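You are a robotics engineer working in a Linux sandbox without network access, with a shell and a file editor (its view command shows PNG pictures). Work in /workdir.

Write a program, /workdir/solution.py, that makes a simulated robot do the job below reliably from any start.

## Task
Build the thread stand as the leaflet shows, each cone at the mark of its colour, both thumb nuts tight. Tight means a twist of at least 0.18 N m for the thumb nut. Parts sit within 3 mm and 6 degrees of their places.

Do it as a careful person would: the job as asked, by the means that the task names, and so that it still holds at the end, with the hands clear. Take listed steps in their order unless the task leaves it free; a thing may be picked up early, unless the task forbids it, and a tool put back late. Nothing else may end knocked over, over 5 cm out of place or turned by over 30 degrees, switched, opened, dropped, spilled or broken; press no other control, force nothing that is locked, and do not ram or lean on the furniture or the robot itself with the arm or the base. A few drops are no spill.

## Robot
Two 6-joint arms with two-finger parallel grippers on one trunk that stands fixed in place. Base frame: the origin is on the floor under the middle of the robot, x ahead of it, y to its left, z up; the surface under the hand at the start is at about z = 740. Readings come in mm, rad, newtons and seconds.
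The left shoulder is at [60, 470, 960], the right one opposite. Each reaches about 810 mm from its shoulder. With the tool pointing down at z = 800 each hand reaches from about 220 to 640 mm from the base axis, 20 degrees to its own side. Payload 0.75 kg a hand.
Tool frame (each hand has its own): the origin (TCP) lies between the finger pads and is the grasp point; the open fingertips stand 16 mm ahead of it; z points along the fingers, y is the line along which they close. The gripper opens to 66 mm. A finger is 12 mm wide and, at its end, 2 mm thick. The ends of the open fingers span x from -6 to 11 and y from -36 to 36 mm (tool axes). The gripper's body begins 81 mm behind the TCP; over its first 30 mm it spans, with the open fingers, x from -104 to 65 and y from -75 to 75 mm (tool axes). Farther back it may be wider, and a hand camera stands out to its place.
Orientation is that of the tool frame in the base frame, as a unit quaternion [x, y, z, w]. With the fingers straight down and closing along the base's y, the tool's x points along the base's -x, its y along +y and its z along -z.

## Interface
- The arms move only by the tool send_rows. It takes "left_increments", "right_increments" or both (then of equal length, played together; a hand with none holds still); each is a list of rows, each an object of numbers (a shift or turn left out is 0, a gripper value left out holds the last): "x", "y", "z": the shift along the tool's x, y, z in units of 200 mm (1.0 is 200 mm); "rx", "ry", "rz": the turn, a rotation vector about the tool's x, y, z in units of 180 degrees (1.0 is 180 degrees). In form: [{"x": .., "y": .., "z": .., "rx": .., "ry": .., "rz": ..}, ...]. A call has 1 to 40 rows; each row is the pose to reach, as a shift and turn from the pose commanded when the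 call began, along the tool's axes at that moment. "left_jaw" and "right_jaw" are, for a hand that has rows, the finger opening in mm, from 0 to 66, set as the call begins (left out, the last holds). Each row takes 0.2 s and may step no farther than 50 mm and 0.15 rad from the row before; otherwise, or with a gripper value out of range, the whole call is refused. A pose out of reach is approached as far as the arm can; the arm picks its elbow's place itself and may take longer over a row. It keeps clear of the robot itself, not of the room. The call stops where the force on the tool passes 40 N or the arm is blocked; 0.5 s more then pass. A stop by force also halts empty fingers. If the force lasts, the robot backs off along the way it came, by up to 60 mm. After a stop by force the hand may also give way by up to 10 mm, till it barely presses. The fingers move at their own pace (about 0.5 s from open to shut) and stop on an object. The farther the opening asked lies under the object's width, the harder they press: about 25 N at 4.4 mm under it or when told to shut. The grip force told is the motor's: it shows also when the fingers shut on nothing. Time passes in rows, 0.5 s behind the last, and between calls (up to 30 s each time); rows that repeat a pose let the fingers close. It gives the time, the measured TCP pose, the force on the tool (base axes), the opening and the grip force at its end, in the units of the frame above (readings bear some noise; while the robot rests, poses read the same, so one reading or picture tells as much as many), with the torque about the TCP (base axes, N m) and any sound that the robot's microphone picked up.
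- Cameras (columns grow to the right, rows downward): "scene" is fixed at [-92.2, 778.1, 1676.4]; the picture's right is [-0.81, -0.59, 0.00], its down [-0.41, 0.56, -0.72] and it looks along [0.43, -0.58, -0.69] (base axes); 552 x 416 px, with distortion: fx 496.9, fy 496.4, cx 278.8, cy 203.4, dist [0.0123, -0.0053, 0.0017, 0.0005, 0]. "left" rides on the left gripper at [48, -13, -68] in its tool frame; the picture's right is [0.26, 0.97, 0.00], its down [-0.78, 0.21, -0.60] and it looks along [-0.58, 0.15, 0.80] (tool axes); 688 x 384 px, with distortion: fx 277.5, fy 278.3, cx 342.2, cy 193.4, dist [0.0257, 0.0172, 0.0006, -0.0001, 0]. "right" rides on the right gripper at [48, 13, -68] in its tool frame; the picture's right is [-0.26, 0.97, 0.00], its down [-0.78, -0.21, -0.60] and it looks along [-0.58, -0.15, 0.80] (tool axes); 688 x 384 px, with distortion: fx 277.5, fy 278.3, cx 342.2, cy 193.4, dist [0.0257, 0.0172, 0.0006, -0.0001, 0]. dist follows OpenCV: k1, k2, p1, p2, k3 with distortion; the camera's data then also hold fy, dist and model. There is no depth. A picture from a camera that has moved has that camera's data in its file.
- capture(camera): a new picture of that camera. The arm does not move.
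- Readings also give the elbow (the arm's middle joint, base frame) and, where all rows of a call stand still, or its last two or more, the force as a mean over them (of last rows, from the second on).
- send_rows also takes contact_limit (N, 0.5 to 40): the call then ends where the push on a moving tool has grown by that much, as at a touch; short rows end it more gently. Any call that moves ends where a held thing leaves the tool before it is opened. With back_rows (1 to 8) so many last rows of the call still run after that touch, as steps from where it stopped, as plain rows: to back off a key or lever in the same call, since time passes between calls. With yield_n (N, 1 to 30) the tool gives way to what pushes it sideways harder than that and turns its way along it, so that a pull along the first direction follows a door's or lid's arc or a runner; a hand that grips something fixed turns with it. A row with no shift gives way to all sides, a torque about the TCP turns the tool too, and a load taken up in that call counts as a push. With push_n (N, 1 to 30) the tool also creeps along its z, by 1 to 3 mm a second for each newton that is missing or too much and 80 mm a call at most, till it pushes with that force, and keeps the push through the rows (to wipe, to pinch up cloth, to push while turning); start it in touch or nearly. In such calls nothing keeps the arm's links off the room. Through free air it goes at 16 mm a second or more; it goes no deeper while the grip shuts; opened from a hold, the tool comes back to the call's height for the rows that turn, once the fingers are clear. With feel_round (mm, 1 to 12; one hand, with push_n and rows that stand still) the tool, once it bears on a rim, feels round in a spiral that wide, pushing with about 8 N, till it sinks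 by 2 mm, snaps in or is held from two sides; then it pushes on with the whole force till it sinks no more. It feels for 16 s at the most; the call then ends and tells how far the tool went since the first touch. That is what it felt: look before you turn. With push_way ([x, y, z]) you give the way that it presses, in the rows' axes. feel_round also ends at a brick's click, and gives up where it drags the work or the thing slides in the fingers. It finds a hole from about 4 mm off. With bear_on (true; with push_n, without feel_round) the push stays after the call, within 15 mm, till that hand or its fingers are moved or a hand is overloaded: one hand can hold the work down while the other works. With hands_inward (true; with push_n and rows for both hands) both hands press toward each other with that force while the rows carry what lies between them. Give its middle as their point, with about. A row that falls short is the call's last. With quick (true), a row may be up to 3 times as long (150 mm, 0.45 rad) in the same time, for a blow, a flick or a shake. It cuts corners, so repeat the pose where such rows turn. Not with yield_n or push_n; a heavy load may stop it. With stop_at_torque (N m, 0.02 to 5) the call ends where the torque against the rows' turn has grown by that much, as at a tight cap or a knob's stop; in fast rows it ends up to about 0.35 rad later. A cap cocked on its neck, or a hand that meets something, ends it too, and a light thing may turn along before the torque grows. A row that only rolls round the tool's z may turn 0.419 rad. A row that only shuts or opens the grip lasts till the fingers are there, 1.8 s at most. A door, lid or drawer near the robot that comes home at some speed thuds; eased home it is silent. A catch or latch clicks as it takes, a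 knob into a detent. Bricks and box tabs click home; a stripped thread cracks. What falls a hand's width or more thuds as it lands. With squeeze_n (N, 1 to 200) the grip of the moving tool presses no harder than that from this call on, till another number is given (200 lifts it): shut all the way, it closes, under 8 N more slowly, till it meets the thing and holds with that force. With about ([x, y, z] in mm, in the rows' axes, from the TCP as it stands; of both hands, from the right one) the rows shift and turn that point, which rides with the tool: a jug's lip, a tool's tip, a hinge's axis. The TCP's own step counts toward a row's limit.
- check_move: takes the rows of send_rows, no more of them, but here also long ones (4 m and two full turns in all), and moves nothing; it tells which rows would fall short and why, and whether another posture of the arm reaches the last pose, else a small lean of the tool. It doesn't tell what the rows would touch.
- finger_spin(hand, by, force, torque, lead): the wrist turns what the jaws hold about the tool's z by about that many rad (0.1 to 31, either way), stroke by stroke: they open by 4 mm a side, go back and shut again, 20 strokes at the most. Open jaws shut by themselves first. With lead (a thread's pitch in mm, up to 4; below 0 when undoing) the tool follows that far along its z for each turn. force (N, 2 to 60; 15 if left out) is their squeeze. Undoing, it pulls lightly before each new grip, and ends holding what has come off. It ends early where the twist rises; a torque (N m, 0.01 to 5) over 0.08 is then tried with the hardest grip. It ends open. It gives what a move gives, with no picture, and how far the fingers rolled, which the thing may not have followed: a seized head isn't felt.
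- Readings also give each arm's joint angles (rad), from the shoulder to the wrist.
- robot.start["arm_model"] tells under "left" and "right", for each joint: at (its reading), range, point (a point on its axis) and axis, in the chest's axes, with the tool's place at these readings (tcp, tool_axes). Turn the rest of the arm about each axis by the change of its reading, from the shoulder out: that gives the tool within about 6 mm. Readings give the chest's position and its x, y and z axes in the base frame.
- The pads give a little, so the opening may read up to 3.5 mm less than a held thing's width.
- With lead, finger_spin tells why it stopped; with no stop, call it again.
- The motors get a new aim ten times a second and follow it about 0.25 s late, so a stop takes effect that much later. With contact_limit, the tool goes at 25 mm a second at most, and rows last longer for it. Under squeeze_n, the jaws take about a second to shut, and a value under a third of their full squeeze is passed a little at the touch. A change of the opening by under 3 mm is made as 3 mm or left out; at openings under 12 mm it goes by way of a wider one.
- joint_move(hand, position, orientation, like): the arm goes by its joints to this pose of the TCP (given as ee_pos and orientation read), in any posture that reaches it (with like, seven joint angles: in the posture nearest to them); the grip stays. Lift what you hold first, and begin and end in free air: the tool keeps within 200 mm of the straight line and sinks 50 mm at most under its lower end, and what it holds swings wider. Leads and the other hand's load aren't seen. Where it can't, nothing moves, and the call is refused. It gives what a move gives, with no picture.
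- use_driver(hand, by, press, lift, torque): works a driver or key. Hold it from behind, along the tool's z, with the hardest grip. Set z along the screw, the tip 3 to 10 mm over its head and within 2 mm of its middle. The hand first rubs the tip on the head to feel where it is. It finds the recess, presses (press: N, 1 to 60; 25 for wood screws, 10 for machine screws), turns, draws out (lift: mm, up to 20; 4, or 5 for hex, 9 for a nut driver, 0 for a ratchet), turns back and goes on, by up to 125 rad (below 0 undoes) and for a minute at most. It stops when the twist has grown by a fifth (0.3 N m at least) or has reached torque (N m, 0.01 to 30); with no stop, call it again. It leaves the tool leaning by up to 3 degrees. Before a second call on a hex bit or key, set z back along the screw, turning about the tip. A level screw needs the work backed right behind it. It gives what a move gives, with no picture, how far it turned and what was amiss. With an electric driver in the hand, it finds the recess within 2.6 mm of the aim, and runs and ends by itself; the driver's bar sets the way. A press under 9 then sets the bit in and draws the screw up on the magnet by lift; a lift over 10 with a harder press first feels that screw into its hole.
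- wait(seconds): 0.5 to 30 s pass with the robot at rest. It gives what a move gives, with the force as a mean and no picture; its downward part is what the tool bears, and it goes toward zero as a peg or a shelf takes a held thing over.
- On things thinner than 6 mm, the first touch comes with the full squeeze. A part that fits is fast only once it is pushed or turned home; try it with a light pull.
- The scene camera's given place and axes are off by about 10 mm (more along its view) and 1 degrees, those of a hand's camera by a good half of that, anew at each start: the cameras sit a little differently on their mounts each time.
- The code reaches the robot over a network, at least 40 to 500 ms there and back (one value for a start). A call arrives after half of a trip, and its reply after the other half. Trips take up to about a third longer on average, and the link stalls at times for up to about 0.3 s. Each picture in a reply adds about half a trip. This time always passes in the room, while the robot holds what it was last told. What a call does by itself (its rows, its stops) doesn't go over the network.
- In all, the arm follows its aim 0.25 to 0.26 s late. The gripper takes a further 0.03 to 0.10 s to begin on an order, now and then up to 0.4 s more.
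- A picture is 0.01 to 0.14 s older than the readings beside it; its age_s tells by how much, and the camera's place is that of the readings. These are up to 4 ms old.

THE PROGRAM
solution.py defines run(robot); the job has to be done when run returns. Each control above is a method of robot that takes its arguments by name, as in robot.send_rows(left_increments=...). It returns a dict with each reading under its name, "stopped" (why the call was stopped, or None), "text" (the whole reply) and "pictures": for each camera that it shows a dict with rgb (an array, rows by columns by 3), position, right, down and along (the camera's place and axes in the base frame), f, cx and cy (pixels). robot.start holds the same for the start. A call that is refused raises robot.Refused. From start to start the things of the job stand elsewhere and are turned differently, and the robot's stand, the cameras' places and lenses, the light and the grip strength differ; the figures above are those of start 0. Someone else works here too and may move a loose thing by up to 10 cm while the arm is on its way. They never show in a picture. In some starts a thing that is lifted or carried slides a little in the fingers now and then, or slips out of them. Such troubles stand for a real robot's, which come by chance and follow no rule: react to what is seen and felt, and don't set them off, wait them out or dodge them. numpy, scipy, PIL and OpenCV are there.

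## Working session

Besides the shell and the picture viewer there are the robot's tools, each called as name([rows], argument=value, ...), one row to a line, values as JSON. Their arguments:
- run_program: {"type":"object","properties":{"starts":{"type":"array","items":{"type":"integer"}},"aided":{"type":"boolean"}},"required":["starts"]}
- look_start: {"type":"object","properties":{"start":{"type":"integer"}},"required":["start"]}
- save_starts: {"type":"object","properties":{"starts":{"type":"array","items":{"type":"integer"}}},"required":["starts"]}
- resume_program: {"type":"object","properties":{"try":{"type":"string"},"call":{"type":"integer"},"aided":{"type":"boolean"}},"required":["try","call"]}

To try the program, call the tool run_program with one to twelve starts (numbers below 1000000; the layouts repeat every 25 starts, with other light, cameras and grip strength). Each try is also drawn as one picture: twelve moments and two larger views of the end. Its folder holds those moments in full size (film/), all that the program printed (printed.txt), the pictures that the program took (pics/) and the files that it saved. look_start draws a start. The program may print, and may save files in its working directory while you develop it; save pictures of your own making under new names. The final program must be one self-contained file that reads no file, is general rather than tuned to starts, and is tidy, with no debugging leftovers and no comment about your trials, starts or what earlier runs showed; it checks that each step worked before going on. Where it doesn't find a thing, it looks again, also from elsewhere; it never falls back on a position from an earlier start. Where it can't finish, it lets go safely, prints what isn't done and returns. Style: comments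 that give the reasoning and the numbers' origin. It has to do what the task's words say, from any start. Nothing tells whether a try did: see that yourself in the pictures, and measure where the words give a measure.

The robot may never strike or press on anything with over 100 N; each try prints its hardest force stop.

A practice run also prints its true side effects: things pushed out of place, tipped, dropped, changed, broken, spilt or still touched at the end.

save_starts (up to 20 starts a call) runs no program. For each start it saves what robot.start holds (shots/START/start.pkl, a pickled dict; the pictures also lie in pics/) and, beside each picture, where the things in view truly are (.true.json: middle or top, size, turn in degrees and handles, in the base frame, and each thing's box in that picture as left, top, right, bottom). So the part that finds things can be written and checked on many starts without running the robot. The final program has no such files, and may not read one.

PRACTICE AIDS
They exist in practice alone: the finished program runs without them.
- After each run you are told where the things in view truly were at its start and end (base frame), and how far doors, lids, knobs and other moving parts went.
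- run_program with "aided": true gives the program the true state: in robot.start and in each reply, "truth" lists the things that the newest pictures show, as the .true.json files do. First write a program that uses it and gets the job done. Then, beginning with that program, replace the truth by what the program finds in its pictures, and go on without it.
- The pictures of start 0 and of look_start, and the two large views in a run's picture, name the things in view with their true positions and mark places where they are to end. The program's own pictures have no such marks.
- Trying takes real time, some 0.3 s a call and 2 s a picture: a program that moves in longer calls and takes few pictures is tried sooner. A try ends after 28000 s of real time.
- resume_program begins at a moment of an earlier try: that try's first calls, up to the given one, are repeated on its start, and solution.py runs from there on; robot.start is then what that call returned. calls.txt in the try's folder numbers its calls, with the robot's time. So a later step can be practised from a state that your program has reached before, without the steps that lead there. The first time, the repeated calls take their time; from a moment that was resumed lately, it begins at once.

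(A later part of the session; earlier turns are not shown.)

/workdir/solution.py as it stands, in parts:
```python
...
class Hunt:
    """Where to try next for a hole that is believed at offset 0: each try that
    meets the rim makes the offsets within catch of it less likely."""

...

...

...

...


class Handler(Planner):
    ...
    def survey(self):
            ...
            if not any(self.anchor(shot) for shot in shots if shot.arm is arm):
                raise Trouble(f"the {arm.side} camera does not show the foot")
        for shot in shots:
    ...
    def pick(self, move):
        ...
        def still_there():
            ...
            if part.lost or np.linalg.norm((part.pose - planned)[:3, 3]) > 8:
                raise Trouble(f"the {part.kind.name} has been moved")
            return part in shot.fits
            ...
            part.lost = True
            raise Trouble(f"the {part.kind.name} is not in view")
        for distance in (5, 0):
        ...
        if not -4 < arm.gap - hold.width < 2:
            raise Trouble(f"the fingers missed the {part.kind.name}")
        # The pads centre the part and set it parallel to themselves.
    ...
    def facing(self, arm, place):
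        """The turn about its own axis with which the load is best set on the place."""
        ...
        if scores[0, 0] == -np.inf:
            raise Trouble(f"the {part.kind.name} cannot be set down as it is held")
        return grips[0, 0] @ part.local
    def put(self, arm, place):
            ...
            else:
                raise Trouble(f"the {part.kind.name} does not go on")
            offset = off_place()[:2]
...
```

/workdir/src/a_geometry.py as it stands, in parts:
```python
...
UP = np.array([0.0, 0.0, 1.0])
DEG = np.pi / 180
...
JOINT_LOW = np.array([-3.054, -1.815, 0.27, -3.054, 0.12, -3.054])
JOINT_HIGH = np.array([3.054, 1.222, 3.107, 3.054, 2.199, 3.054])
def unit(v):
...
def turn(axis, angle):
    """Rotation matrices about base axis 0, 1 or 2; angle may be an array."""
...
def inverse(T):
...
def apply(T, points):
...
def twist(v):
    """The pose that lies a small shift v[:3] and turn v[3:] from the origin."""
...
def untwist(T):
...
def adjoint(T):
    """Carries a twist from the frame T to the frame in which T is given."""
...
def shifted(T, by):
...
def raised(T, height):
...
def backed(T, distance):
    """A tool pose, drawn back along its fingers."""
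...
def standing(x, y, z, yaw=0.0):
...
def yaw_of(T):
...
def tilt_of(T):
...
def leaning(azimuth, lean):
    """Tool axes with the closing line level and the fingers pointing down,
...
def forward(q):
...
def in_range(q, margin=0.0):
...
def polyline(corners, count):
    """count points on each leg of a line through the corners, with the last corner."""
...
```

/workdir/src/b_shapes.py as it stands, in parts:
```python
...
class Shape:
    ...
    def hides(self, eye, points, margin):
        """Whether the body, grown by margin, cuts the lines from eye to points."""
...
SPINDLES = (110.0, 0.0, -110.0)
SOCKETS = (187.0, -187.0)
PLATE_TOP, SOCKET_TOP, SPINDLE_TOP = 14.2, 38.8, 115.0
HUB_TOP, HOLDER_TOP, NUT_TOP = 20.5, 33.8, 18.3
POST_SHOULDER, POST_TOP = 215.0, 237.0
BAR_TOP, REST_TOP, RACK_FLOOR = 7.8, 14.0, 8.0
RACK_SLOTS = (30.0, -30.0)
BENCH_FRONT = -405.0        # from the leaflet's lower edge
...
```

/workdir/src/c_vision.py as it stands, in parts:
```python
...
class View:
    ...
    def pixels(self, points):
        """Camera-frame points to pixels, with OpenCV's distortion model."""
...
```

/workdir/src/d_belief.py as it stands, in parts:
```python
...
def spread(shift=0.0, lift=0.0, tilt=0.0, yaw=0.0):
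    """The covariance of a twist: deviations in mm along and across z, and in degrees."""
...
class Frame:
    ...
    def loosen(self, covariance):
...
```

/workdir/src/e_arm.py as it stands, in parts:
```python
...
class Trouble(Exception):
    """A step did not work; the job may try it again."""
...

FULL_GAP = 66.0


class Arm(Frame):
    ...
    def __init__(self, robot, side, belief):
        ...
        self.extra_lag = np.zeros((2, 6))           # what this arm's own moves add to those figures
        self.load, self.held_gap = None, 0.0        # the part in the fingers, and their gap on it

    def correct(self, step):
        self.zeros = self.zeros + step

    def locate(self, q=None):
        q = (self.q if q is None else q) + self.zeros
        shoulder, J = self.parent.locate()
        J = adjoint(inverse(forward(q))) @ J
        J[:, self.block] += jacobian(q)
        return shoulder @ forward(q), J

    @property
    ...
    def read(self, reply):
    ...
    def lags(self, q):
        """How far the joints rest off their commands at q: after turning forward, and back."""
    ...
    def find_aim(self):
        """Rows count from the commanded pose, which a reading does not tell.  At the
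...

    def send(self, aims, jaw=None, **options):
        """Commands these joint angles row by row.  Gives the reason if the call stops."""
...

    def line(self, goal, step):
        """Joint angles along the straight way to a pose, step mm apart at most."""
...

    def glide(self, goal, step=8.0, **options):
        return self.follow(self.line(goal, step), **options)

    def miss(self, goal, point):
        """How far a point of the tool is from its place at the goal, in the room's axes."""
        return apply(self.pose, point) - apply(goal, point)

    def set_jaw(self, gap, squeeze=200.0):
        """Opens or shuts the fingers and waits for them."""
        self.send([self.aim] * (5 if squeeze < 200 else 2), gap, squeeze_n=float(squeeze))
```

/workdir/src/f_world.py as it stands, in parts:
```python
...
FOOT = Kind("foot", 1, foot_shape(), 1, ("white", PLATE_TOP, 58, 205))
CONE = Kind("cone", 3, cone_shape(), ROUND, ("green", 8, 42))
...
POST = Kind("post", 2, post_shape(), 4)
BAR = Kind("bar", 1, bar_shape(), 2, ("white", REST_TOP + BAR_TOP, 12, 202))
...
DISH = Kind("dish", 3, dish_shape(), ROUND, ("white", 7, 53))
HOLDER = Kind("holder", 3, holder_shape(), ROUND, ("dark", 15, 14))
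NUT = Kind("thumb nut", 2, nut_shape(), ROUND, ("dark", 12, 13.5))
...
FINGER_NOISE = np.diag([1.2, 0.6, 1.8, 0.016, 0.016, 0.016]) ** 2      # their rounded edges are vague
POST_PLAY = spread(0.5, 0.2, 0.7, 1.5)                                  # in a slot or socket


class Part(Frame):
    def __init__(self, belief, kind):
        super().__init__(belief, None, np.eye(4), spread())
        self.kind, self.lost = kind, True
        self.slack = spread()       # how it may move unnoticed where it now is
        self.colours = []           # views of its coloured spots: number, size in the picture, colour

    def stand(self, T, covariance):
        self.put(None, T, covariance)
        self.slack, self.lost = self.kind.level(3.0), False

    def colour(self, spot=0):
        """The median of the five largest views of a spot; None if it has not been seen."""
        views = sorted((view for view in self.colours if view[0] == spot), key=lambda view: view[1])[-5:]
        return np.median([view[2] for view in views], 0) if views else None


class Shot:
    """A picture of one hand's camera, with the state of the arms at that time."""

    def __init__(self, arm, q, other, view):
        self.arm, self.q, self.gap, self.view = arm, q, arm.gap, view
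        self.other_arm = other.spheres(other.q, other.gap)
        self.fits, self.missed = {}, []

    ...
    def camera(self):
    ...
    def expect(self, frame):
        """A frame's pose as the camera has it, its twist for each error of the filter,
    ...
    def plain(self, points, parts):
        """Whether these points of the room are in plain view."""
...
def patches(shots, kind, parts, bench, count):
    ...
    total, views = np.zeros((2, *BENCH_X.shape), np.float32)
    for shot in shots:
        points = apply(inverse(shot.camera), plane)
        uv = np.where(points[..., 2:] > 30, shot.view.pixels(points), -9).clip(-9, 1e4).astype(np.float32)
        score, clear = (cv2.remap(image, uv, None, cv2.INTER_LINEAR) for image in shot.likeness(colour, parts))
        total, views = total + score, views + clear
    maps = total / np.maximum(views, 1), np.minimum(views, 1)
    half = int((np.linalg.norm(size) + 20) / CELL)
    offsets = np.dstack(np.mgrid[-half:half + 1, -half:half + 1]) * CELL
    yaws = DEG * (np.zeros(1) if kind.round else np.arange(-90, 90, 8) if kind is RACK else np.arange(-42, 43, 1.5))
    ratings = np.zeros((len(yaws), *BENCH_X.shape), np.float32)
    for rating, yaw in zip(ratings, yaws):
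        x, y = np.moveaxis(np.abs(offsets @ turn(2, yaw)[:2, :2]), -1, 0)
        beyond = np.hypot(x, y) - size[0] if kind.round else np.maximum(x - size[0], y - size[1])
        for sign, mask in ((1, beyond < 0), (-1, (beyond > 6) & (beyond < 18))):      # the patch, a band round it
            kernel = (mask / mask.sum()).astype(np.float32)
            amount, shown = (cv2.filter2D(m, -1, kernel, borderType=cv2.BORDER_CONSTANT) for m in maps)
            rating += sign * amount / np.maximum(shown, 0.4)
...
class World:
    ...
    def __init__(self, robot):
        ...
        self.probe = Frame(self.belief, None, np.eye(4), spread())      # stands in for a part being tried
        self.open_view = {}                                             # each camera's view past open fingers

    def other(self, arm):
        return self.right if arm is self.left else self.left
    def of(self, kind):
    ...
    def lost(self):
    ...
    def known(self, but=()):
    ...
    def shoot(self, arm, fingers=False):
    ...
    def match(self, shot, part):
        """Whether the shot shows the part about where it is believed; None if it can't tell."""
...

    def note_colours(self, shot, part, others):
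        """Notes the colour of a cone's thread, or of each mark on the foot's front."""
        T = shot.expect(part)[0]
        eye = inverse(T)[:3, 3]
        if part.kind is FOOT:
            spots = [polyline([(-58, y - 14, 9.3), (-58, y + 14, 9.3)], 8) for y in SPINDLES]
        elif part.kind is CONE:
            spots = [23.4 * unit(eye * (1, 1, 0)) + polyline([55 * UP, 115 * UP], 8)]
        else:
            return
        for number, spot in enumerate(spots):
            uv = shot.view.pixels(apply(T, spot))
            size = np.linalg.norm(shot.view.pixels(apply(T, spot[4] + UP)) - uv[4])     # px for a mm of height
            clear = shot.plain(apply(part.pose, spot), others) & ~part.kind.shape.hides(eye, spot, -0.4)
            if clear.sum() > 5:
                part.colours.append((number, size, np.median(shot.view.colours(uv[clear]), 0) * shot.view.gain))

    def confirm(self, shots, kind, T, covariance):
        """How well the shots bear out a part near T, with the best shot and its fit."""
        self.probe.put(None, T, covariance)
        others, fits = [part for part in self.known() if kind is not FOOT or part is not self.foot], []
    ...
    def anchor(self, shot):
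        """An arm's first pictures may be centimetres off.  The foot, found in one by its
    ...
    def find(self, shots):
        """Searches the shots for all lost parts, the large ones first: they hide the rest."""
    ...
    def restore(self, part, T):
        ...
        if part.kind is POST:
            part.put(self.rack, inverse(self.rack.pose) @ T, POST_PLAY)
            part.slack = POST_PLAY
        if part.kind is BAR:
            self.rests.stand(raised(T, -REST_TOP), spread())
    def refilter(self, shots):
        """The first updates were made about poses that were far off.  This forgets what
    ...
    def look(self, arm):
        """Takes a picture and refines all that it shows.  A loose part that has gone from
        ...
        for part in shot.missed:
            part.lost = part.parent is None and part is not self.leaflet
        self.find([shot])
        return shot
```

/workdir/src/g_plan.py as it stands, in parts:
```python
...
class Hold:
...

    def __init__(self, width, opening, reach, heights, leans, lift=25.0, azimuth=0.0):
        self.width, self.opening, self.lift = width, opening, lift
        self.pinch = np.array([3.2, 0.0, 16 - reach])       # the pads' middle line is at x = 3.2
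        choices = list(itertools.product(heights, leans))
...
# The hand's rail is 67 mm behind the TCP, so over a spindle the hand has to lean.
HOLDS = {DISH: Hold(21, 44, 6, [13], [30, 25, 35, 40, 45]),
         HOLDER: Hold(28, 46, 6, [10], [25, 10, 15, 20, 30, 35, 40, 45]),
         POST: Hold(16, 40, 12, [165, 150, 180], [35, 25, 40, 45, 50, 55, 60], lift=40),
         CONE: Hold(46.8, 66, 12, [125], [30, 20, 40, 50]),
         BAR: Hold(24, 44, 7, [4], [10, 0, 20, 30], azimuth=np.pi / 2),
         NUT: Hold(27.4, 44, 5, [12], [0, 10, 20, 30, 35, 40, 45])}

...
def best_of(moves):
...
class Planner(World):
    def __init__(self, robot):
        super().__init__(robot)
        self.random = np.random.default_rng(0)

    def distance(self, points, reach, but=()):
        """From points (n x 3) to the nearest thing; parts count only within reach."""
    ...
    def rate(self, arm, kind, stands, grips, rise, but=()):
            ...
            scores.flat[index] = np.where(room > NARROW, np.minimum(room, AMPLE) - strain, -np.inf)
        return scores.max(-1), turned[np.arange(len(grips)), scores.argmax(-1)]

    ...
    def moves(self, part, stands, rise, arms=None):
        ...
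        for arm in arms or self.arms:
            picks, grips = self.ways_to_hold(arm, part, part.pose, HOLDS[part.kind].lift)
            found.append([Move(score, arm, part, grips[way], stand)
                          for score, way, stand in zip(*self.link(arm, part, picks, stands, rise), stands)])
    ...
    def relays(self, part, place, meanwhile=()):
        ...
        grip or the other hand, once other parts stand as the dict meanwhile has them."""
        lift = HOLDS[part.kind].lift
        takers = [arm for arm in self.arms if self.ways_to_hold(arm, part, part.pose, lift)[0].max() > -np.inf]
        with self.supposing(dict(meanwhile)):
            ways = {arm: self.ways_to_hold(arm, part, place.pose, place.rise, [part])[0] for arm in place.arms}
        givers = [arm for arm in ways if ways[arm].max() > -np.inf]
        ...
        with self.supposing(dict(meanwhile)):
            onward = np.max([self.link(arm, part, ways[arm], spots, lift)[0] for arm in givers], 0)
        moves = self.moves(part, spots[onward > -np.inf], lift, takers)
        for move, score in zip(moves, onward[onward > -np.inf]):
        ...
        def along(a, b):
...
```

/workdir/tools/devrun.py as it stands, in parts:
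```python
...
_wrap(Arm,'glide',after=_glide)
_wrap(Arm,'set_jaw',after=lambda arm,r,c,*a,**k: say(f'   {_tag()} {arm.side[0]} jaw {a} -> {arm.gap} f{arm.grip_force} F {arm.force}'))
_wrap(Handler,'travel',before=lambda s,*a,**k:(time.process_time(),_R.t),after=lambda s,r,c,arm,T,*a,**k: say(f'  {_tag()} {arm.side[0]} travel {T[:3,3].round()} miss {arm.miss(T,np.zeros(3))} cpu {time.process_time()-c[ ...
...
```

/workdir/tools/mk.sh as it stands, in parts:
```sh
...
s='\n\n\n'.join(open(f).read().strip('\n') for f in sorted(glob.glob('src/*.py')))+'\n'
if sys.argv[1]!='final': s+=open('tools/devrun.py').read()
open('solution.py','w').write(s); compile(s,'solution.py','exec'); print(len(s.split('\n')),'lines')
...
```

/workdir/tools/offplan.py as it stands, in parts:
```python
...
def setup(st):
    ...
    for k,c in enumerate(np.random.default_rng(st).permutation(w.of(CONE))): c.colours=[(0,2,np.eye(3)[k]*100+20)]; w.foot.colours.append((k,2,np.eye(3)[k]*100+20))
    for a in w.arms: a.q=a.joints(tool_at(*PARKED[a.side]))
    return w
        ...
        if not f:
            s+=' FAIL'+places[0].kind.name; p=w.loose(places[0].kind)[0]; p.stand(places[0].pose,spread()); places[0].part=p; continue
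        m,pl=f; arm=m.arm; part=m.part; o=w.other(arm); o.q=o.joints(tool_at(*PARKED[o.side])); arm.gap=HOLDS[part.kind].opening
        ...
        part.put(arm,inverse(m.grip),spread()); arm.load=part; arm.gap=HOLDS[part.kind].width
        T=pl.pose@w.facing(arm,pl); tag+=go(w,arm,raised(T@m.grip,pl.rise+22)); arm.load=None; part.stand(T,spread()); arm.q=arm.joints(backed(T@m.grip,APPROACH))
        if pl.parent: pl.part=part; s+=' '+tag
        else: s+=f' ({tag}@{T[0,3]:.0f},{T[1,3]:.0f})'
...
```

View /workdir/v/marks.png

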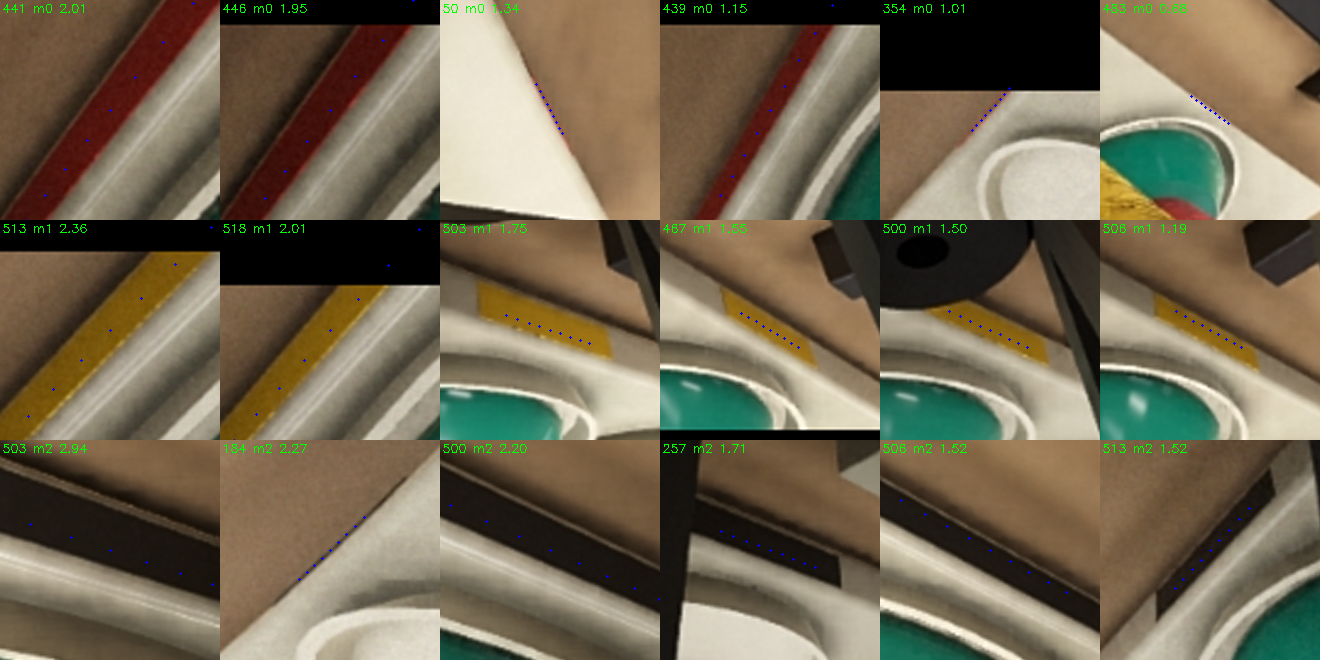

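```bash
cd /workdir; mkdir -p old/c7; cp src/*.py old/c7/; rm -f tools/hook.py resume.json; cat > /tmp/ed1.py <<'E'
exec(open('/workdir/tools/sub.py').read())
sub('src/d_belief.py',('''    def correct(self, step):
        self.local = self.local @ twist(step)
''','''    def correct(self, step):
        self.local = self.local @ twist(step)

    def rename(self, T):
        """Makes the pose T of this frame the frame itself, keeping what is known of it."""
        carry, covariance = adjoint(inverse(T)), self.belief.covariance
        covariance[self.block] = carry @ covariance[self.block]
        covariance[:, self.block] = covariance[:, self.block] @ carry.T
        self.local = self.local @ T
'''))
sub('src/e_arm.py',
('''        self.load, self.held_gap = None, 0.0        # the part in the fingers, and their gap on it
''','''        self.pressed = False                        # whether the last move may have ended against something
        self.load, self.held_gap = None, 0.0        # the part in the fingers, and their gap on it
        self.opening, self.way_out = FULL_GAP, None     # after a setback: how far to open, where to take the TCP
'''),
(('    def send(self, aims','    def line(self'),'''    def send(self, aims, **options):
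        """Commands these joint angles row by row."""
        rows = []
        for before, after in zip([self.aim, *aims], aims):     # a row may take 50 mm and 0.15 rad
            step = untwist(inverse(forward(before)) @ forward(after))
            count = int(max(np.linalg.norm(step[:3]) / 46, np.linalg.norm(step[3:]) / 0.14)) + 1
            rows += list(np.linspace(before, after, count + 1)[1:])
        while rows:
            back = inverse(forward(self.aim))
            steps = np.array([untwist(back @ forward(q)) for q in rows[:40]])
            count = max(1, np.logical_and.accumulate(np.linalg.norm(steps[:, 3:], axis=1) < 2.8).sum())
            steps = steps[:count] / np.repeat([200, np.pi], 3)
            options[self.side + "_increments"] = [dict(zip(("x", "y", "z", "rx", "ry", "rz"), step))
                                                  for step in steps.tolist()]
            reply = self.robot.send_rows(**options)
            self.read(reply)
            self.aim, rows = rows[count - 1], rows[count:]
            if reply["stopped"]:
                self.aim_known = False
                raise Trouble(f"the {self.side} arm was stopped: {reply['stopped']}")

    def dropped(self):
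        """Shut fingers close further when their load is gone."""
        return self.load is not None and self.gap < self.held_gap - 4

    def follow(self, path, free=True, hold=0):
        """Moves the joints along a path, one row a point.  Each joint's command leads
        it by its friction.  A move that may touch something teaches nothing of that."""
        self.find_aim()
        last, run, aims = self.q, np.zeros(6), []
        low, high = self.lags(last)
        lag = np.clip(last - self.aim, low, high)
        strain, beyond = lag - (low + high) / 2, (last - self.aim - lag) * (not self.pressed)
        for q in path:
            low, high = self.lags(q)
            strain = np.clip(strain - 12 * (q - last), (low - high) / 2, (high - low) / 2)     # it turns round at once
            beyond = beyond * np.exp(-np.abs(q - last) / 0.03)
            run = np.clip(run + q - last, -0.025, 0.025)
            aims.append(np.clip(q - (low + high) / 2 - strain - beyond, JOINT_LOW - 0.05, JOINT_HIGH))
            last = q
        self.loosen(np.eye(6) * 3e-7 * np.abs(last - self.q).max())     # what the calibration leaves out
        self.pressed = not free
        self.send(aims + aims[-1:] * hold)
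        if self.dropped():
            raise Trouble(f"the {self.load.kind.name} slipped out of the fingers")
        if free:
            surprise = np.clip(self.q - self.aim - self.lags(self.q), -0.012, 0.012)
            self.extra_lag += 0.3 * surprise * np.array([run > 0.02, run < -0.02])

'''),
(('    def glide(self',None),'''    def glide(self, goal, step=8.0, **options):
        self.follow(self.line(goal, step), **options)

    def miss(self, goal, point):
        """How far a point of the tool is from its place at the goal, in the room's axes."""
        return apply(self.pose, point) - apply(goal, point)

    def settle(self, goal, point, within):
        """Goes to a pose, and again if friction has kept a point of the tool too far from it."""
        for _ in range(4):
            self.glide(goal, 4, hold=1)
            if np.linalg.norm(self.miss(goal, point)) < within:
                break

    def tap(self, goal, point, within):
        """Brings a point of the tool down through its place at the goal, from TAP mm above to TAP mm
        below if nothing stops it.  Gives how far beside that place it passed.  Elbow and wrist move
        in jerks of 1 to 3 mm, so they are trimmed by trial first; then only the shoulder turns."""
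        q = self.joints(goal)
        levers = (apply(self.tool(q + 1e-4 * np.eye(6)), [point])[:, 0] - apply(self.tool(q), point)) / 1e-4
        down = np.eye(6)[1] / -levers[1, 2]         # the joints' turn that lowers the point by 1 mm,
        sink = down @ levers                        # and the way that it goes then
        self.glide(self.tool(q - TAP * down), 4, hold=1)
        for tries in itertools.count():
            miss = self.miss(goal, point)
            beside = (miss + miss[2] * sink)[:2]
            if np.linalg.norm(beside) < within * (1 + tries / 8) and miss[2] > 2 or tries == 8:
                break
            joints, step = [0, 1, 2 if tries % 2 else 4], np.zeros(6)
            step[joints] = np.linalg.solve(levers[joints].T, -miss - TAP * sink)
            step[1] *= abs(step[1] / down[1]) > 4   # the height of hovering hardly matters
            self.follow([self.q + step], hold=1)
        self.follow(self.q + np.outer(np.linspace(0, miss[2] + TAP, 8)[1:], down), free=False)
        return beside

    def set_jaw(self, gap):
        """Opens the fingers, or shuts them (0), and waits for them."""
        self.find_aim()
        self.opening = gap or self.opening
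        self.send([self.aim] * 2, **{self.side + "_jaw": float(gap)})
'''),
('FULL_GAP = 66.0\n','FULL_GAP = 66.0\nTAP = 9.0       # the arm gives by about 2 N a mm, so a tap that meets a rim presses with under 20 N\n'))

sub('src/f_world.py',
(('class Part(Frame):','class Shot:'),'''class Part(Frame):
    def __init__(self, belief, kind):
        super().__init__(belief, None, np.eye(4), spread())
        self.kind, self.lost, self.place = kind, True, None
        self.slack = spread()       # how it may move unnoticed where it now is
        self.lift = 0.0             # how far it has to go straight up to be free
        self.colours = []           # views of its coloured spots: number, size in the picture, colour

    def rest(self, parent, local, covariance, slack, lift):
        if self.place:
            self.place.part, self.place.done, self.place = None, False, None
        self.put(parent, local, covariance)
        self.slack, self.lift, self.lost = slack, lift, False

    def stand(self, T, covariance):
        self.rest(None, T, covariance, self.kind.level(3.0), LIFT)

    def colour(self, spot=0):
        """The median of the three largest views of a spot; None if it has not been seen."""
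        views = sorted((view for view in self.colours if view[0] == spot), key=lambda view: view[1])[-3:]
        return np.median([view[2] for view in views], 0) if views else None


'''),
('''POST_PLAY = spread(0.5, 0.2, 0.7, 1.5)                                  # in a slot or socket
''','''POST_PLAY = spread(0.5, 0.2, 0.7, 1.5)                                  # in a slot or socket
LIFT, RACK_LIFT = 25.0, 40.0
# The colour marks on the foot's front: the middle line of each, and their height.
MARKS, MARK_HEIGHT = [polyline([(-58, y - 14, 9.3), (-58, y + 14, 9.3)], 8) for y in SPINDLES], 8.0
# Points all over the work place, from the leaflet's lower edge.
WORK_PLACE = np.array(list(itertools.product(np.arange(BENCH_FRONT + 25, 100, 35), np.arange(-420, 480, 35), [12])))
'''),
('''        self.open_view = {}                                             # each camera's view past open fingers
''','''        self.open_view = {}                                             # each camera's view past open fingers
        self.odds = np.ones(len(WORK_PLACE))                            # of finding a lost part at each point
'''),
(('    def note_colours(','    def confirm('),'''    def note_colours(self, shot, part, others):
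        """Notes the colour of a cone's thread, or of each mark on the foot's front."""
        T = shot.expect(part)[0]
        eye = inverse(T)[:3, 3]
        if part.kind is FOOT:
            spots, across = MARKS, MARK_HEIGHT * UP
        elif part.kind is CONE:
            out = unit(eye * (1, 1, 0))
            spots, across = [23.4 * out + polyline([55 * UP, 115 * UP], 8)], 20 * np.cross(UP, out)
        else:
            return
        for number, spot in enumerate(spots):
            uv = shot.view.pixels(apply(T, spot))
            sides = np.array([uv[-1] - uv[0], shot.view.pixels(apply(T, spot[4] + across)) - uv[4]])
            size = abs(np.linalg.det(sides)) / np.linalg.norm(sides, axis=1).max()      # its narrow side, in px
            clear = shot.plain(apply(part.pose, spot), others) & ~part.kind.shape.hides(eye, spot, -0.4)
            if size > 6.5 and clear.sum() > 5:      # narrower, it takes on the colours beside it
                part.colours.append((number, size, np.median(shot.view.colours(uv[clear]), 0) * shot.view.gain))

'''),
('''                    for shot in shots:
                        if shot is not best:
                            self.match(shot, part)

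''','''                    for shot in shots:
                        if shot is not best:
                            self.match(shot, part)
        for shot in shots if self.lost() else []:
            points = apply(self.leaflet.pose, WORK_PLACE)
            near = np.linalg.norm(points - shot.camera[:3, 3], axis=1) < 450
            self.odds[near & shot.plain(points, self.known())] *= 0.3

    def lose(self, part):
        """A part that has gone is most likely within 10 cm of where it was."""
        part.stand(part.pose, spread())
        part.lost = True
        away = np.linalg.norm((apply(self.leaflet.pose, WORK_PLACE) - part.pose[:3, 3])[:, :2], axis=1)
        self.odds = np.maximum(self.odds, 1 + 30 * np.exp(-(away / 110) ** 2))

'''),
('''            part.put(self.rack, inverse(self.rack.pose) @ T, POST_PLAY)
            part.slack = POST_PLAY
''','''            part.rest(self.rack, inverse(self.rack.pose) @ T, POST_PLAY, POST_PLAY, RACK_LIFT)
'''),
('''            part.lost = part.parent is None and part is not self.leaflet
''','''            if part.parent in (None, self.rack) and part is not self.leaflet and part in self.known():
                self.lose(part)
'''))

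sub('src/g_plan.py',
('''    def __init__(self, width, opening, reach, heights, leans, lift=25.0, azimuth=0.0):
        self.width, self.opening, self.lift = width, opening, lift
''','''    def __init__(self, width, opening, reach, heights, leans, azimuth=0.0):
        self.width, self.opening = width, opening
'''),
('[30, 25, 35, 40, 45]),','[30, 25, 35, 40, 45, 50]),'),
('[25, 10, 15, 20, 30, 35, 40, 45]),','[25, 10, 15, 20, 30, 35, 40, 45, 50]),'),
('[35, 25, 40, 45, 50, 55, 60], lift=40),','[35, 25, 40, 45, 50, 55, 60]),'),
('[0, 10, 20, 30, 35, 40, 45])}','[0, 10, 20, 30, 35, 40, 45, 50])}'),
('''        self.random = np.random.default_rng(0)
''','''        self.random = np.random.default_rng(0)
        self.setbacks = 0       # since the last step was done; each makes the choices more random
'''),
('''        return scores.max(-1), turned[''','''        scores -= self.random.uniform(0, 1.5 * min(self.setbacks, 4), scores.shape)
        return scores.max(-1), turned['''),
('part.pose, HOLDS[part.kind].lift)\n            found','part.pose, part.lift)\n            found'),
('''        lift = HOLDS[part.kind].lift
        takers = [arm for arm in self.arms if self.ways_to_hold(arm, part, part.pose, lift)[0].max() > -np.inf]
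''','''        takers = [arm for arm in self.arms if self.ways_to_hold(arm, part, part.pose, part.lift)[0].max() > -np.inf]
'''),
('[part])[0] for arm in place.arms}','[part])[0] for arm in self.arms}'),
('ways[arm], spots, lift)[0]','ways[arm], spots, LIFT)[0]'),
('spots[onward > -np.inf], lift, takers)','spots[onward > -np.inf], LIFT, takers)'))
E
python /tmp/ed1.py
cat > src/h_handle.py <<'E'
# ----------------------------------------------------------------------------
# Handling: looking round, picking, carrying, fitting and screwing parts.
# ----------------------------------------------------------------------------

# Tool poses (x, y, z, azimuth, lean), higher than any part, whose pictures cover the work place.
SURVEY = {"left": [(300, 200, 1080, 0, 5), (420, 140, 1060, 10, 10), (440, 420, 1070, -10, 15),
                   (270, 450, 1080, -25, 0)],
          "right": [(400, -100, 1040, 45, 15), (270, -40, 1080, 10, 0), (400, -220, 1050, 10, 12),
                    (270, -260, 1060, 15, 0)]}
PARKED = {"left": (250, 560, 1060, 0, 5), "right": (250, -400, 1040, 0, 5)}

# In the fingers, about the point of the pinch: how well a part sits, and how it may slip.
GRIP_SPREAD = np.diag([0.5, 0.3, 0.5, 0.4 * DEG, 1.0 * DEG, 0.5 * DEG]) ** 2
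GRIP_SLACK = np.diag([3.0, 0.4, 3.0, 1.0 * DEG, 6.0 * DEG, 1.0 * DEG]) ** 2
# On its place: how a part may be off by its play, or by not being quite down.
PLAY = {DISH: spread(0.5, 2, 1), HOLDER: spread(0.5, 2, 1), POST: POST_PLAY + spread(0, 2),
        CONE: spread(1.5, 2, 1), BAR: spread(2, 2, 0.4, 0.4), NUT: spread(0.7, 2, 1)}

# The twist read on a free nut is the wrist's friction, up to 0.07 N m with a noise of 0.025.
# Once the nut bears on the bar it grows by about 0.6 N m a radian; 0.18 is asked for.
BEARING, TIGHT = 0.13, 0.33
TURN_STEP = 0.11
PITCH, MOST_TURNS = 1.0, 11         # an M6 thread; the nut has under 7 mm to go


def tool_at(x, y, z, azimuth, lean):
    return pose((x, y, z), leaning(azimuth * DEG, lean * DEG))


class Place:
    """Where a part belongs, on a parent or on the bench (None).  The part goes on from rise mm
    higher up, finds its way in from catch mm off, and comes to rest short mm too high."""

    def __init__(self, name, kind, parent, local, rise=0.0, catch=1.0, short=0.0):
        self.name, self.kind, self.parent, self.local = name, kind, parent, local
        self.rise, self.catch, self.short = rise, catch, short
        self.part, self.done, self.faults = None, False, 0

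    @property
    def pose(self):
        return self.parent.pose @ self.local if self.parent else self.local

    def gates(self, arm):
        """The points of the part that have to find their way in, one after the other.  Each
        comes with a function: the part's pose as that point enters, aimed an offset beside."""
        return [(np.zeros(3), lambda offset: shifted(self.pose, (*offset, self.rise)))] if self.rise else []


class Hunt:
    """Where to try next for a hole that is believed at offset 0: each try that
    meets the rim makes the offsets within catch of it less likely."""

    def __init__(self, catch):
        self.catch = catch
        self.offsets = np.dstack(np.mgrid[-14:15, -14:15]).reshape(-1, 2) * catch / 3
        self.odds = (1 + (self.offsets ** 2).sum(1) / catch ** 2 / 3) ** -2.5

    def caught(self, offsets):
        return np.exp(-(cdist(offsets, self.offsets) / self.catch) ** 4)

    def best(self):
        return self.offsets[np.argmax(self.caught(self.offsets) @ self.odds)]

    def failed(self, offsets):
        self.odds *= 1 - 0.85 * self.caught(offsets).mean(0)


class Handler(Planner):
    def travel(self, arm, T):
        arm.find_aim()
        arm.follow(self.route(arm, arm.joints(T)))

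    def park(self, arm):
        T = tool_at(*PARKED[arm.side])
        if np.linalg.norm((arm.pose - T)[:3, 3]) > 40:
            self.travel(arm, T)

    def by_nearness(self, point):
        return sorted(self.arms, key=lambda arm: np.linalg.norm(arm.shoulder[:3, 3] - point))

    def inspect(self, points, distance, slant, arms=None):
        """Goes to look at these points with the first arm that has a view of them.  Gives the shot, or None."""
        for arm in arms or self.by_nearness(np.mean(points, 0)):
            self.park(self.other(arm))
            T = self.vantage(arm, points, distance, slant)
            if T is not None:
                self.travel(arm, T)
                if arm.gap < FULL_GAP - 3 and not arm.load:
                    arm.set_jaw(FULL_GAP)
                return self.look(arm)
        return None

    def survey(self):
        """Finds the parts, and with them where each arm truly is.  A second survey looks from other places."""
        shots = []
        self.park(self.right)
        for arm in self.arms:
            for place in SURVEY[arm.side]:
                other = self.random.uniform(-1, 1, 5) * (40, 50, 0, 25, 5) * min(self.setbacks, 1)
                self.travel(arm, tool_at(*place + other))
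                shots.append(self.shoot(arm, fingers=True))
            self.park(arm)
            if not any(self.anchor(shot) for shot in shots if shot.arm is arm):
                raise Trouble(f"the {arm.side} camera does not show the foot")
        for shot in shots:
            self.match(shot, self.foot)
            self.match(shot, self.leaflet)
        self.find(shots)
        self.refilter(shots)

    def seek(self):
        """Takes a few looks for lost parts, each where they are likeliest by then."""
        points = apply(self.leaflet.pose, WORK_PLACE)
        near = cdist(points, points) < 90
        for _ in range(4):
            if self.lost():
                patch = near[np.argmax(near @ self.odds)]
                self.inspect(points[patch], 290, self.random.uniform(15, 45))
                self.odds[patch] *= 0.6

    def pick(self, move):
        arm, part, hold, planned = move.arm, move.part, HOLDS[move.part.kind], move.part.pose

        def tool(distance):
            return backed(part.pose @ move.grip, distance)

        def still_there():
            shot = self.look(arm)
            if part not in self.known() or np.linalg.norm((part.pose - planned)[:3, 3]) > 8:
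                raise Trouble(f"the {part.kind.name} has been moved")
            return part in shot.fits

        self.park(self.other(arm))
        if arm.gap > hold.opening + 3:
            arm.set_jaw(hold.opening)
        far = arm.joints(tool(APPROACH + 90))       # a first look, before the hand is among the things
        if in_range(far, 0.05) and self.clearance(arm, far, arm.gap, travelling=True) > 15:
            self.travel(arm, tool(APPROACH + 90))
            still_there()
        self.travel(arm, tool(APPROACH))
        if arm.gap < hold.opening - 3:
            arm.set_jaw(hold.opening)
        seen = still_there()
        arm.way_out = arm.pose[:3, 3]
        arm.glide(tool(APPROACH / 3))
        if not (still_there() or seen):
            self.lose(part)
            raise Trouble(f"the {part.kind.name} is not in view")
        arm.glide(tool(5), 4)
        arm.settle(tool(0), hold.pinch, 1.8)
        self.grip(arm, part)
        # The pads centre the part and set it parallel to themselves.
        pinch, lift = pose(hold.pinch), raised(arm.pose, part.lift)
        off = untwist(inverse(arm.pose @ pinch) @ part.pose @ move.grip @ pinch) * (1, 0, 1, 0, 1, 0)
        carry = adjoint(move.grip @ pinch)
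        part.rest(arm, pinch @ twist(off) @ inverse(move.grip @ pinch),
                  carry @ GRIP_SPREAD @ carry.T, carry @ GRIP_SLACK @ carry.T, 0)
        arm.load, arm.held_gap, arm.way_out = part, arm.gap, lift[:3, 3]
        arm.glide(lift, 5, free=False)
        arm.way_out = None
        self.look(arm)

    def grip(self, arm, part):
        arm.set_jaw(0)
        if not -4 < arm.gap - HOLDS[part.kind].width < 2:       # the pads give by up to 3.5 mm
            raise Trouble(f"the fingers missed the {part.kind.name}")

    def face(self, arm, place):
        """Of the turns about its axis that leave the load the same, takes the best for this place as its own."""
        part = arm.load
        scores, grips = self.rate(arm, part.kind, place.pose[None], inverse(part.local)[None], place.rise)
        if scores[0, 0] == -np.inf:
            raise Trouble(f"the {part.kind.name} cannot be set down as it is held")
        turned = grips[0, 0] @ part.local
        part.rename(inverse(turned))
        part.slack = adjoint(turned) @ part.slack @ adjoint(turned).T

    def put(self, arm, place):
        part, planned, offset = arm.load, place.pose, (0, 0)

        def tool(height):
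            return shifted(place.pose, (*offset, height)) @ inverse(part.local)

        def off_place():
            return (part.pose - place.pose)[:3, 3]

        self.face(arm, place)
        self.travel(arm, tool(place.rise + 22))
        self.look(arm)
        if place.parent and (place.parent not in self.known() or np.linalg.norm((place.pose - planned)[:3, 3]) > 8):
            raise Trouble(f"the {place.parent.kind.name} has been moved")
        arm.way_out = tool(place.rise + 22)[:3, 3]
        for hole, entry in place.gates(arm):
            self.thread(arm, hole, entry, place.catch)
        if place.rise and place.catch < 2:      # a snug part shows where its pin truly is
            offset = off_place()[:2]
        height, last = off_place()[2], place.short + 4
        for height in np.linspace(height, last, int(np.ceil((height - last) / 25)) + 1)[1:] if height > last else []:
            arm.glide(tool(height), 5, free=False)
        for press in (1.5, 4.0, 7.0):
            arm.glide(tool(place.short - press), 2.5, free=False)
            self.look(arm)
            highest = (apply(part.pose, part.kind.outline) - apply(place.pose, part.kind.outline))[:, 2].max()
            if highest < place.short + 3.5:
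                return self.release(arm, place)
        raise Trouble(f"the {part.kind.name} does not go down")

    def thread(self, arm, hole, entry, catch):
        """Taps until this point of the load has gone in by half the depth of a tap."""
        part, hunt = arm.load, Hunt(catch)
        for _ in range(12):
            offset = hunt.best()
            beside = arm.tap(entry(offset) @ inverse(part.local), apply(part.local, hole), 0.4 * catch)
            self.look(arm)
            off = apply(part.pose, hole) - apply(entry((0, 0)), hole)
            if off[2] < -TAP / 2:
                return
            hunt.failed([offset + beside, off[:2]])
            arm.glide(raised(arm.pose, TAP - off[2]), 4, free=False)
            self.look(arm)
        raise Trouble(f"the {part.kind.name} does not go on")

    def release(self, arm, place):
        part, way_out = arm.load, backed(arm.pose, APPROACH)
        self.seat(part, place)
        arm.load, arm.way_out = None, way_out[:3, 3]
        arm.set_jaw(arm.opening)
        arm.glide(way_out, 7)
        arm.way_out = None
        self.look(arm)

    def seat(self, part, place):
        """Takes a part that has left the fingers to be on this place, till pictures tell better."""
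        if place.parent is None:
            part.stand(standing(*part.pose[:2, 3], place.pose[2, 3], yaw_of(part.pose)), part.kind.level(2))
        else:
            local, play = inverse(place.parent.pose) @ raised(place.pose, place.short), PLAY[part.kind]
            part.rest(place.parent, local, play / 2, play, place.rise + 16)
            part.place, place.part = place, part
            self.foot.loosen(FOOT.level(0.5))

    def stroke(self, arm, nut):
        """Tool poses about a nut's foot for one clockwise stroke.  The fingers point straight down
        if the arm reaches that far; else they lean, and the whole hand swings round the nut."""
        angles = np.arange(20, -21, -1) * TURN_STEP
        azimuth = np.arctan2(*(nut.pose - arm.shoulder)[1::-1, 3])
        for lean in np.array([0, 15, 20, 25, 30, 35, 40]) * DEG:
            grips = pose((13 + 5 * np.sin(lean)) * UP, leaning(azimuth + angles, lean)) @ pose(-11 * UP)
            q = arm.joints(np.array([shifted(grips, nut.pose[:3, 3] + height * UP) for height in (-7, 0, 45)]))
            good = (in_range(q, 0.05) & (np.abs(q[..., 3]) < 1.1)).all(0)
            good &= self.clearance(arm, q[1], HOLDS[NUT].opening, [nut]) > NARROW
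            within = np.abs(angles) < np.abs(angles[~good]).min(initial=np.inf)
            if within.sum() * TURN_STEP > 1.6:
                return grips[within]
        raise Trouble(f"the {arm.side} arm cannot turn the {nut.kind.name}")

    def tighten(self, nut):
        """Screws a nut down stroke by stroke, till the twist shows that it is tight."""
        arm = self.by_nearness(nut.pose[:3, 3])[0]
        grips, twists, turned = self.stroke(arm, nut), [0.0] * 8, 0.0

        def tools(height=0.0):
            return shifted(grips, nut.pose[:3, 3] + height * UP)

        def tight():        # a weak grip may slip at a lower twist, which has to last then
            return np.mean(twists[-2:]) > TIGHT or np.median(twists[-8:]) > TIGHT - 0.07

        self.park(self.other(arm))
        self.travel(arm, tools(40)[0])
        arm.set_jaw(HOLDS[NUT].opening)
        if nut not in self.look(arm).fits:
            raise Trouble(f"the {nut.kind.name} is not in view")
        arm.way_out, done = arm.pose[:3, 3], 0
        arm.glide(tools(4)[0], 6)
        while not tight() and turned < 2 * np.pi * MOST_TURNS:
            if done:
                arm.follow(arm.joints(tools(2))[done::-1])
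            self.look(arm)
            arm.settle(tools()[0], 11 * UP, 2.0)
            self.grip(arm, nut)
            path, done = arm.joints(tools()) - arm.joints(tools()[0]) + arm.q, 0
            while done < len(path) - 1 and not tight():
                rows = path[done + 1:][:4 if max(twists[-2:]) < BEARING else 1]
                arm.follow(rows, free=False)
                twists.append(arm.torque[2])
                done += len(rows)
            arm.way_out = tools(40)[done][:3, 3]
            arm.set_jaw(arm.opening)
            turned += done * TURN_STEP
            nut.local = raised(nut.local, -PITCH * done * TURN_STEP / (2 * np.pi))
            nut.loosen(spread(0.2, 0.5))
        arm.glide(tools(40)[done], 6)
        arm.way_out = None
        if not tight():
            raise Trouble(f"the {nut.kind.name} does not get tight")
E
cat > src/i_job.py <<'E'
# ----------------------------------------------------------------------------
# The job: the leaflet's steps, and what to do when one of them fails.
# ----------------------------------------------------------------------------

SEAT = 16.3         # the height on the foot at which dishes and posts come to rest
STUD = POST_TOP - POST_SHOULDER
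NUT_SHORT = 6.6     # a nut slides onto the stud's plain tip; this much is left to screw
MOST_SETBACKS, MOST_ACTIONS = 10, 160       # setbacks in a row; the job takes about 50 actions


class Span(Place):
    """The bar's place.  The posts have some play, so it is reckoned from where their tops are."""

    def __init__(self, foot, posts):
        super().__init__("the guide bar", BAR, foot, None, STUD)
        self.posts = posts

    def points(self, height):
        return np.array([apply((place.part or place).pose, height * UP) for place in self.posts])

    @staticmethod
    def level(left, right):
        return standing(*(left + right) / 2, np.arctan2(right[0] - left[0], left[1] - right[1]))

    @property
    def pose(self):
        return self.level(*self.points(POST_SHOULDER))

    def gates(self, arm):
        """The studs need not be quite as far apart as the holes.  So the bar dips toward the arm, by
        nearly two taps' depth over its length: that end goes on first and can then draw its post along."""
        near = int(arm.side == "right")
        dip = turn(0, -0.95 * TAP / SOCKETS[near])

        def gate(end):
            hole = np.array([0, SOCKETS[end], 0])

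            def entry(offset):
                tips = self.points(POST_TOP)
                tips[end, :2] += offset
                return pose(tips[end], self.level(*tips)[:3, :3] @ dip) @ pose(-hole)

            return hole, entry

        return [gate(near), gate(1 - near)]


class Job(Handler):
    def __init__(self, robot):
        super().__init__(robot)

        def on_foot(kind, sides, ys, seat, top, catch):
            return [Place(f"the {side} {kind.name}", kind, self.foot, pose((0, y, seat)), top - seat, catch)
                    for side, y in zip(sides, ys)]

        three, two = ("left", "middle", "right"), ("left", "right")
        dishes = on_foot(DISH, three, SPINDLES, SEAT, SPINDLE_TOP, 1.0)
        holders = on_foot(HOLDER, three, SPINDLES, SEAT + HUB_TOP, SPINDLE_TOP, 1.0)
        posts = on_foot(POST, two, SOCKETS, SEAT, SOCKET_TOP, 1.8)
        self.cones = on_foot(CONE, three, SPINDLES, SEAT + 3, SPINDLE_TOP, 4.0)
        self.span = Span(self.foot, posts)
        self.nuts = [Place(f"the {side} {NUT.name}", NUT, self.bar, pose((0, y, BAR_TOP)), STUD - BAR_TOP, 1.0, NUT_SHORT)
                     for side, y in zip(two, SOCKETS)]
        # Within a step of the leaflet the tall parts go on from the right, away from the arm that brings them.
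        self.steps = [dishes, holders, *([place] for place in posts[::-1] + self.cones[::-1]), [self.span], self.nuts]
        self.places = sum(self.steps, [])
        self.surveyed = self.nuts_out = False
        self.goals = []         # where the part in the hand is to go, once for each try

    def open_places(self):
        step = next((step for step in self.steps if not all(place.done for place in step)), [])
        return [place for place in step if not place.done]

    def loose(self, kind):
        return [part for part in self.known() if part.kind is kind and part.place not in self.places]

    def before(self, goal):
        """Poses for the loose parts that will be on the stand by the time of this place."""
        earlier = [place for place in self.places[:self.places.index(goal)] if not place.part and place.kind is not goal.kind]
        return {part: place.pose for kind in HOLDS
                for part, place in zip(self.loose(kind), (place for place in earlier if place.kind is kind))}

    def cone_for(self, place):
        """Pairs the loose cones with the free marks so that the colours, as logarithms, differ least."""
        free, cones = [spot for spot in range(3) if not self.cones[spot].part], self.loose(CONE)
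        for part, spot, points in ([(self.foot, spot, MARKS[spot] - (1, 0, 0)) for spot in free]
                                   + [(cone, 0, [(0, 0, 180), (40, 0, 60), (-40, 0, 60)]) for cone in cones]):
            if part.colour(spot) is None:
                self.inspect(apply(part.pose, points), self.random.uniform(180, 220), self.random.uniform(45, 60))
        colours = [self.foot.colour(spot) for spot in free] + [cone.colour() for cone in cones]
        if len(cones) < len(free) or any(colour is None for colour in colours):
            raise Trouble("the colours of cones and marks are not all seen")
        unlike = cdist(*np.split(np.log(np.array(colours) + 15), 2), "sqeuclidean")
        order = min(itertools.permutations(range(len(free))), key=lambda order: np.trace(unlike[:, order]))
        return cones[order[free.index(self.cones.index(place))]]

    def direct(self, parts, places):
        """The best move of one of these parts to one of these places, with that place."""
        options = [(self.moves(part, place.pose[None], place.rise)[0], place) for part in parts for place in places]
        return max((option for option in options if option[0]), key=lambda option: option[0].score, default=None)

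    def aside(self, move):
        return move and (move, Place("a free spot", move.part.kind, None, move.goal))

    def bring_out_nut(self):
        """The nuts lie behind the foot, where the finished stand will bar the way.  Gives a
        move to a spot from which a hand can take one to its stud later, if needed."""
        later, nuts = self.before(self.nuts[0]), self.loose(NUT)
        for place in self.nuts:
            with self.supposing(later):
                ready = self.direct(nuts, [place])
            if ready and ready[0].score > 9:
                nuts.remove(ready[0].part)
                continue
            move = best_of(move for nut in nuts for move in self.relays(nut, place, later))
            if move and move.score > (ready[0].score + 3 if ready else 0):
                return self.aside(move)
            if ready:
                nuts.remove(ready[0].part)
        with self.supposing(later):     # what is left can change hands later, if some hand can get at it
            nuts = [nut for nut in nuts if not self.direct([nut], self.nuts)]
        return self.aside(best_of(move for nut in nuts for place in self.nuts for move in self.relays(nut, place, later)))

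    def clear_way(self, parts, places):
        """A move that takes a cone, or a small part, out of the way of these parts."""
        for other in self.loose(CONE) + self.loose(NUT) + self.loose(HOLDER):
            with self.supposing({other: raised(other.pose, -500)}):
                if other in parts or not self.direct(parts, places):
                    continue
            goal = next(place for place in self.places if place.kind is other.kind and not place.part)
            for move in sorted(self.relays(other, goal, self.before(goal)), key=lambda move: -move.score):
                with self.supposing({other: move.goal}):
                    if self.direct(parts, places):
                        return self.aside(move)
        return None

    def next_move(self, places):
        kind = places[0].kind
        parts = [self.cone_for(places[0])] if kind is CONE else self.loose(kind)
        if kind is POST and not self.nuts_out:
            found = self.bring_out_nut()
            if found:
                return found
            self.nuts_out = True
        relays = (move for part in parts for place in places for move in self.relays(part, place))
        return (self.direct(parts, places) or kind not in (POST, BAR) and self.aside(best_of(relays))
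                or self.clear_way(parts, places))

    def refuge(self, arm):
        """Where to set down a load that cannot go on its place, so that it can be gripped anew."""
        part = arm.load
        if part.kind is BAR:
            return Place("its rests", BAR, None, raised(self.rests.pose, REST_TOP))
        if part.kind is POST:
            slots = [Place("the rack", POST, self.rack, pose((x, 0, RACK_FLOOR)), RACK_LIFT - 16, 1.8) for x in RACK_SLOTS]
            return max(slots, key=lambda slot: self.distance(apply(slot.pose, [100 * UP]), 30, [part])[0])
        spots = self.spots(part, [[arm]], 200)
        scores = self.rate(arm, part.kind, spots, inverse(part.local)[None], LIFT)[0][:, 0]
        scores -= np.linalg.norm((spots - part.pose)[:, :3, 3], axis=1) / 60
        if scores.max(initial=-np.inf) == -np.inf:
            raise Trouble(f"there is no room for the {part.kind.name}")
        return Place("a free spot", part.kind, None, spots[scores.argmax()])

    def seated(self, place):
        """Whether pictures show the part on its place, well within the 3 mm and 6 degrees allowed."""
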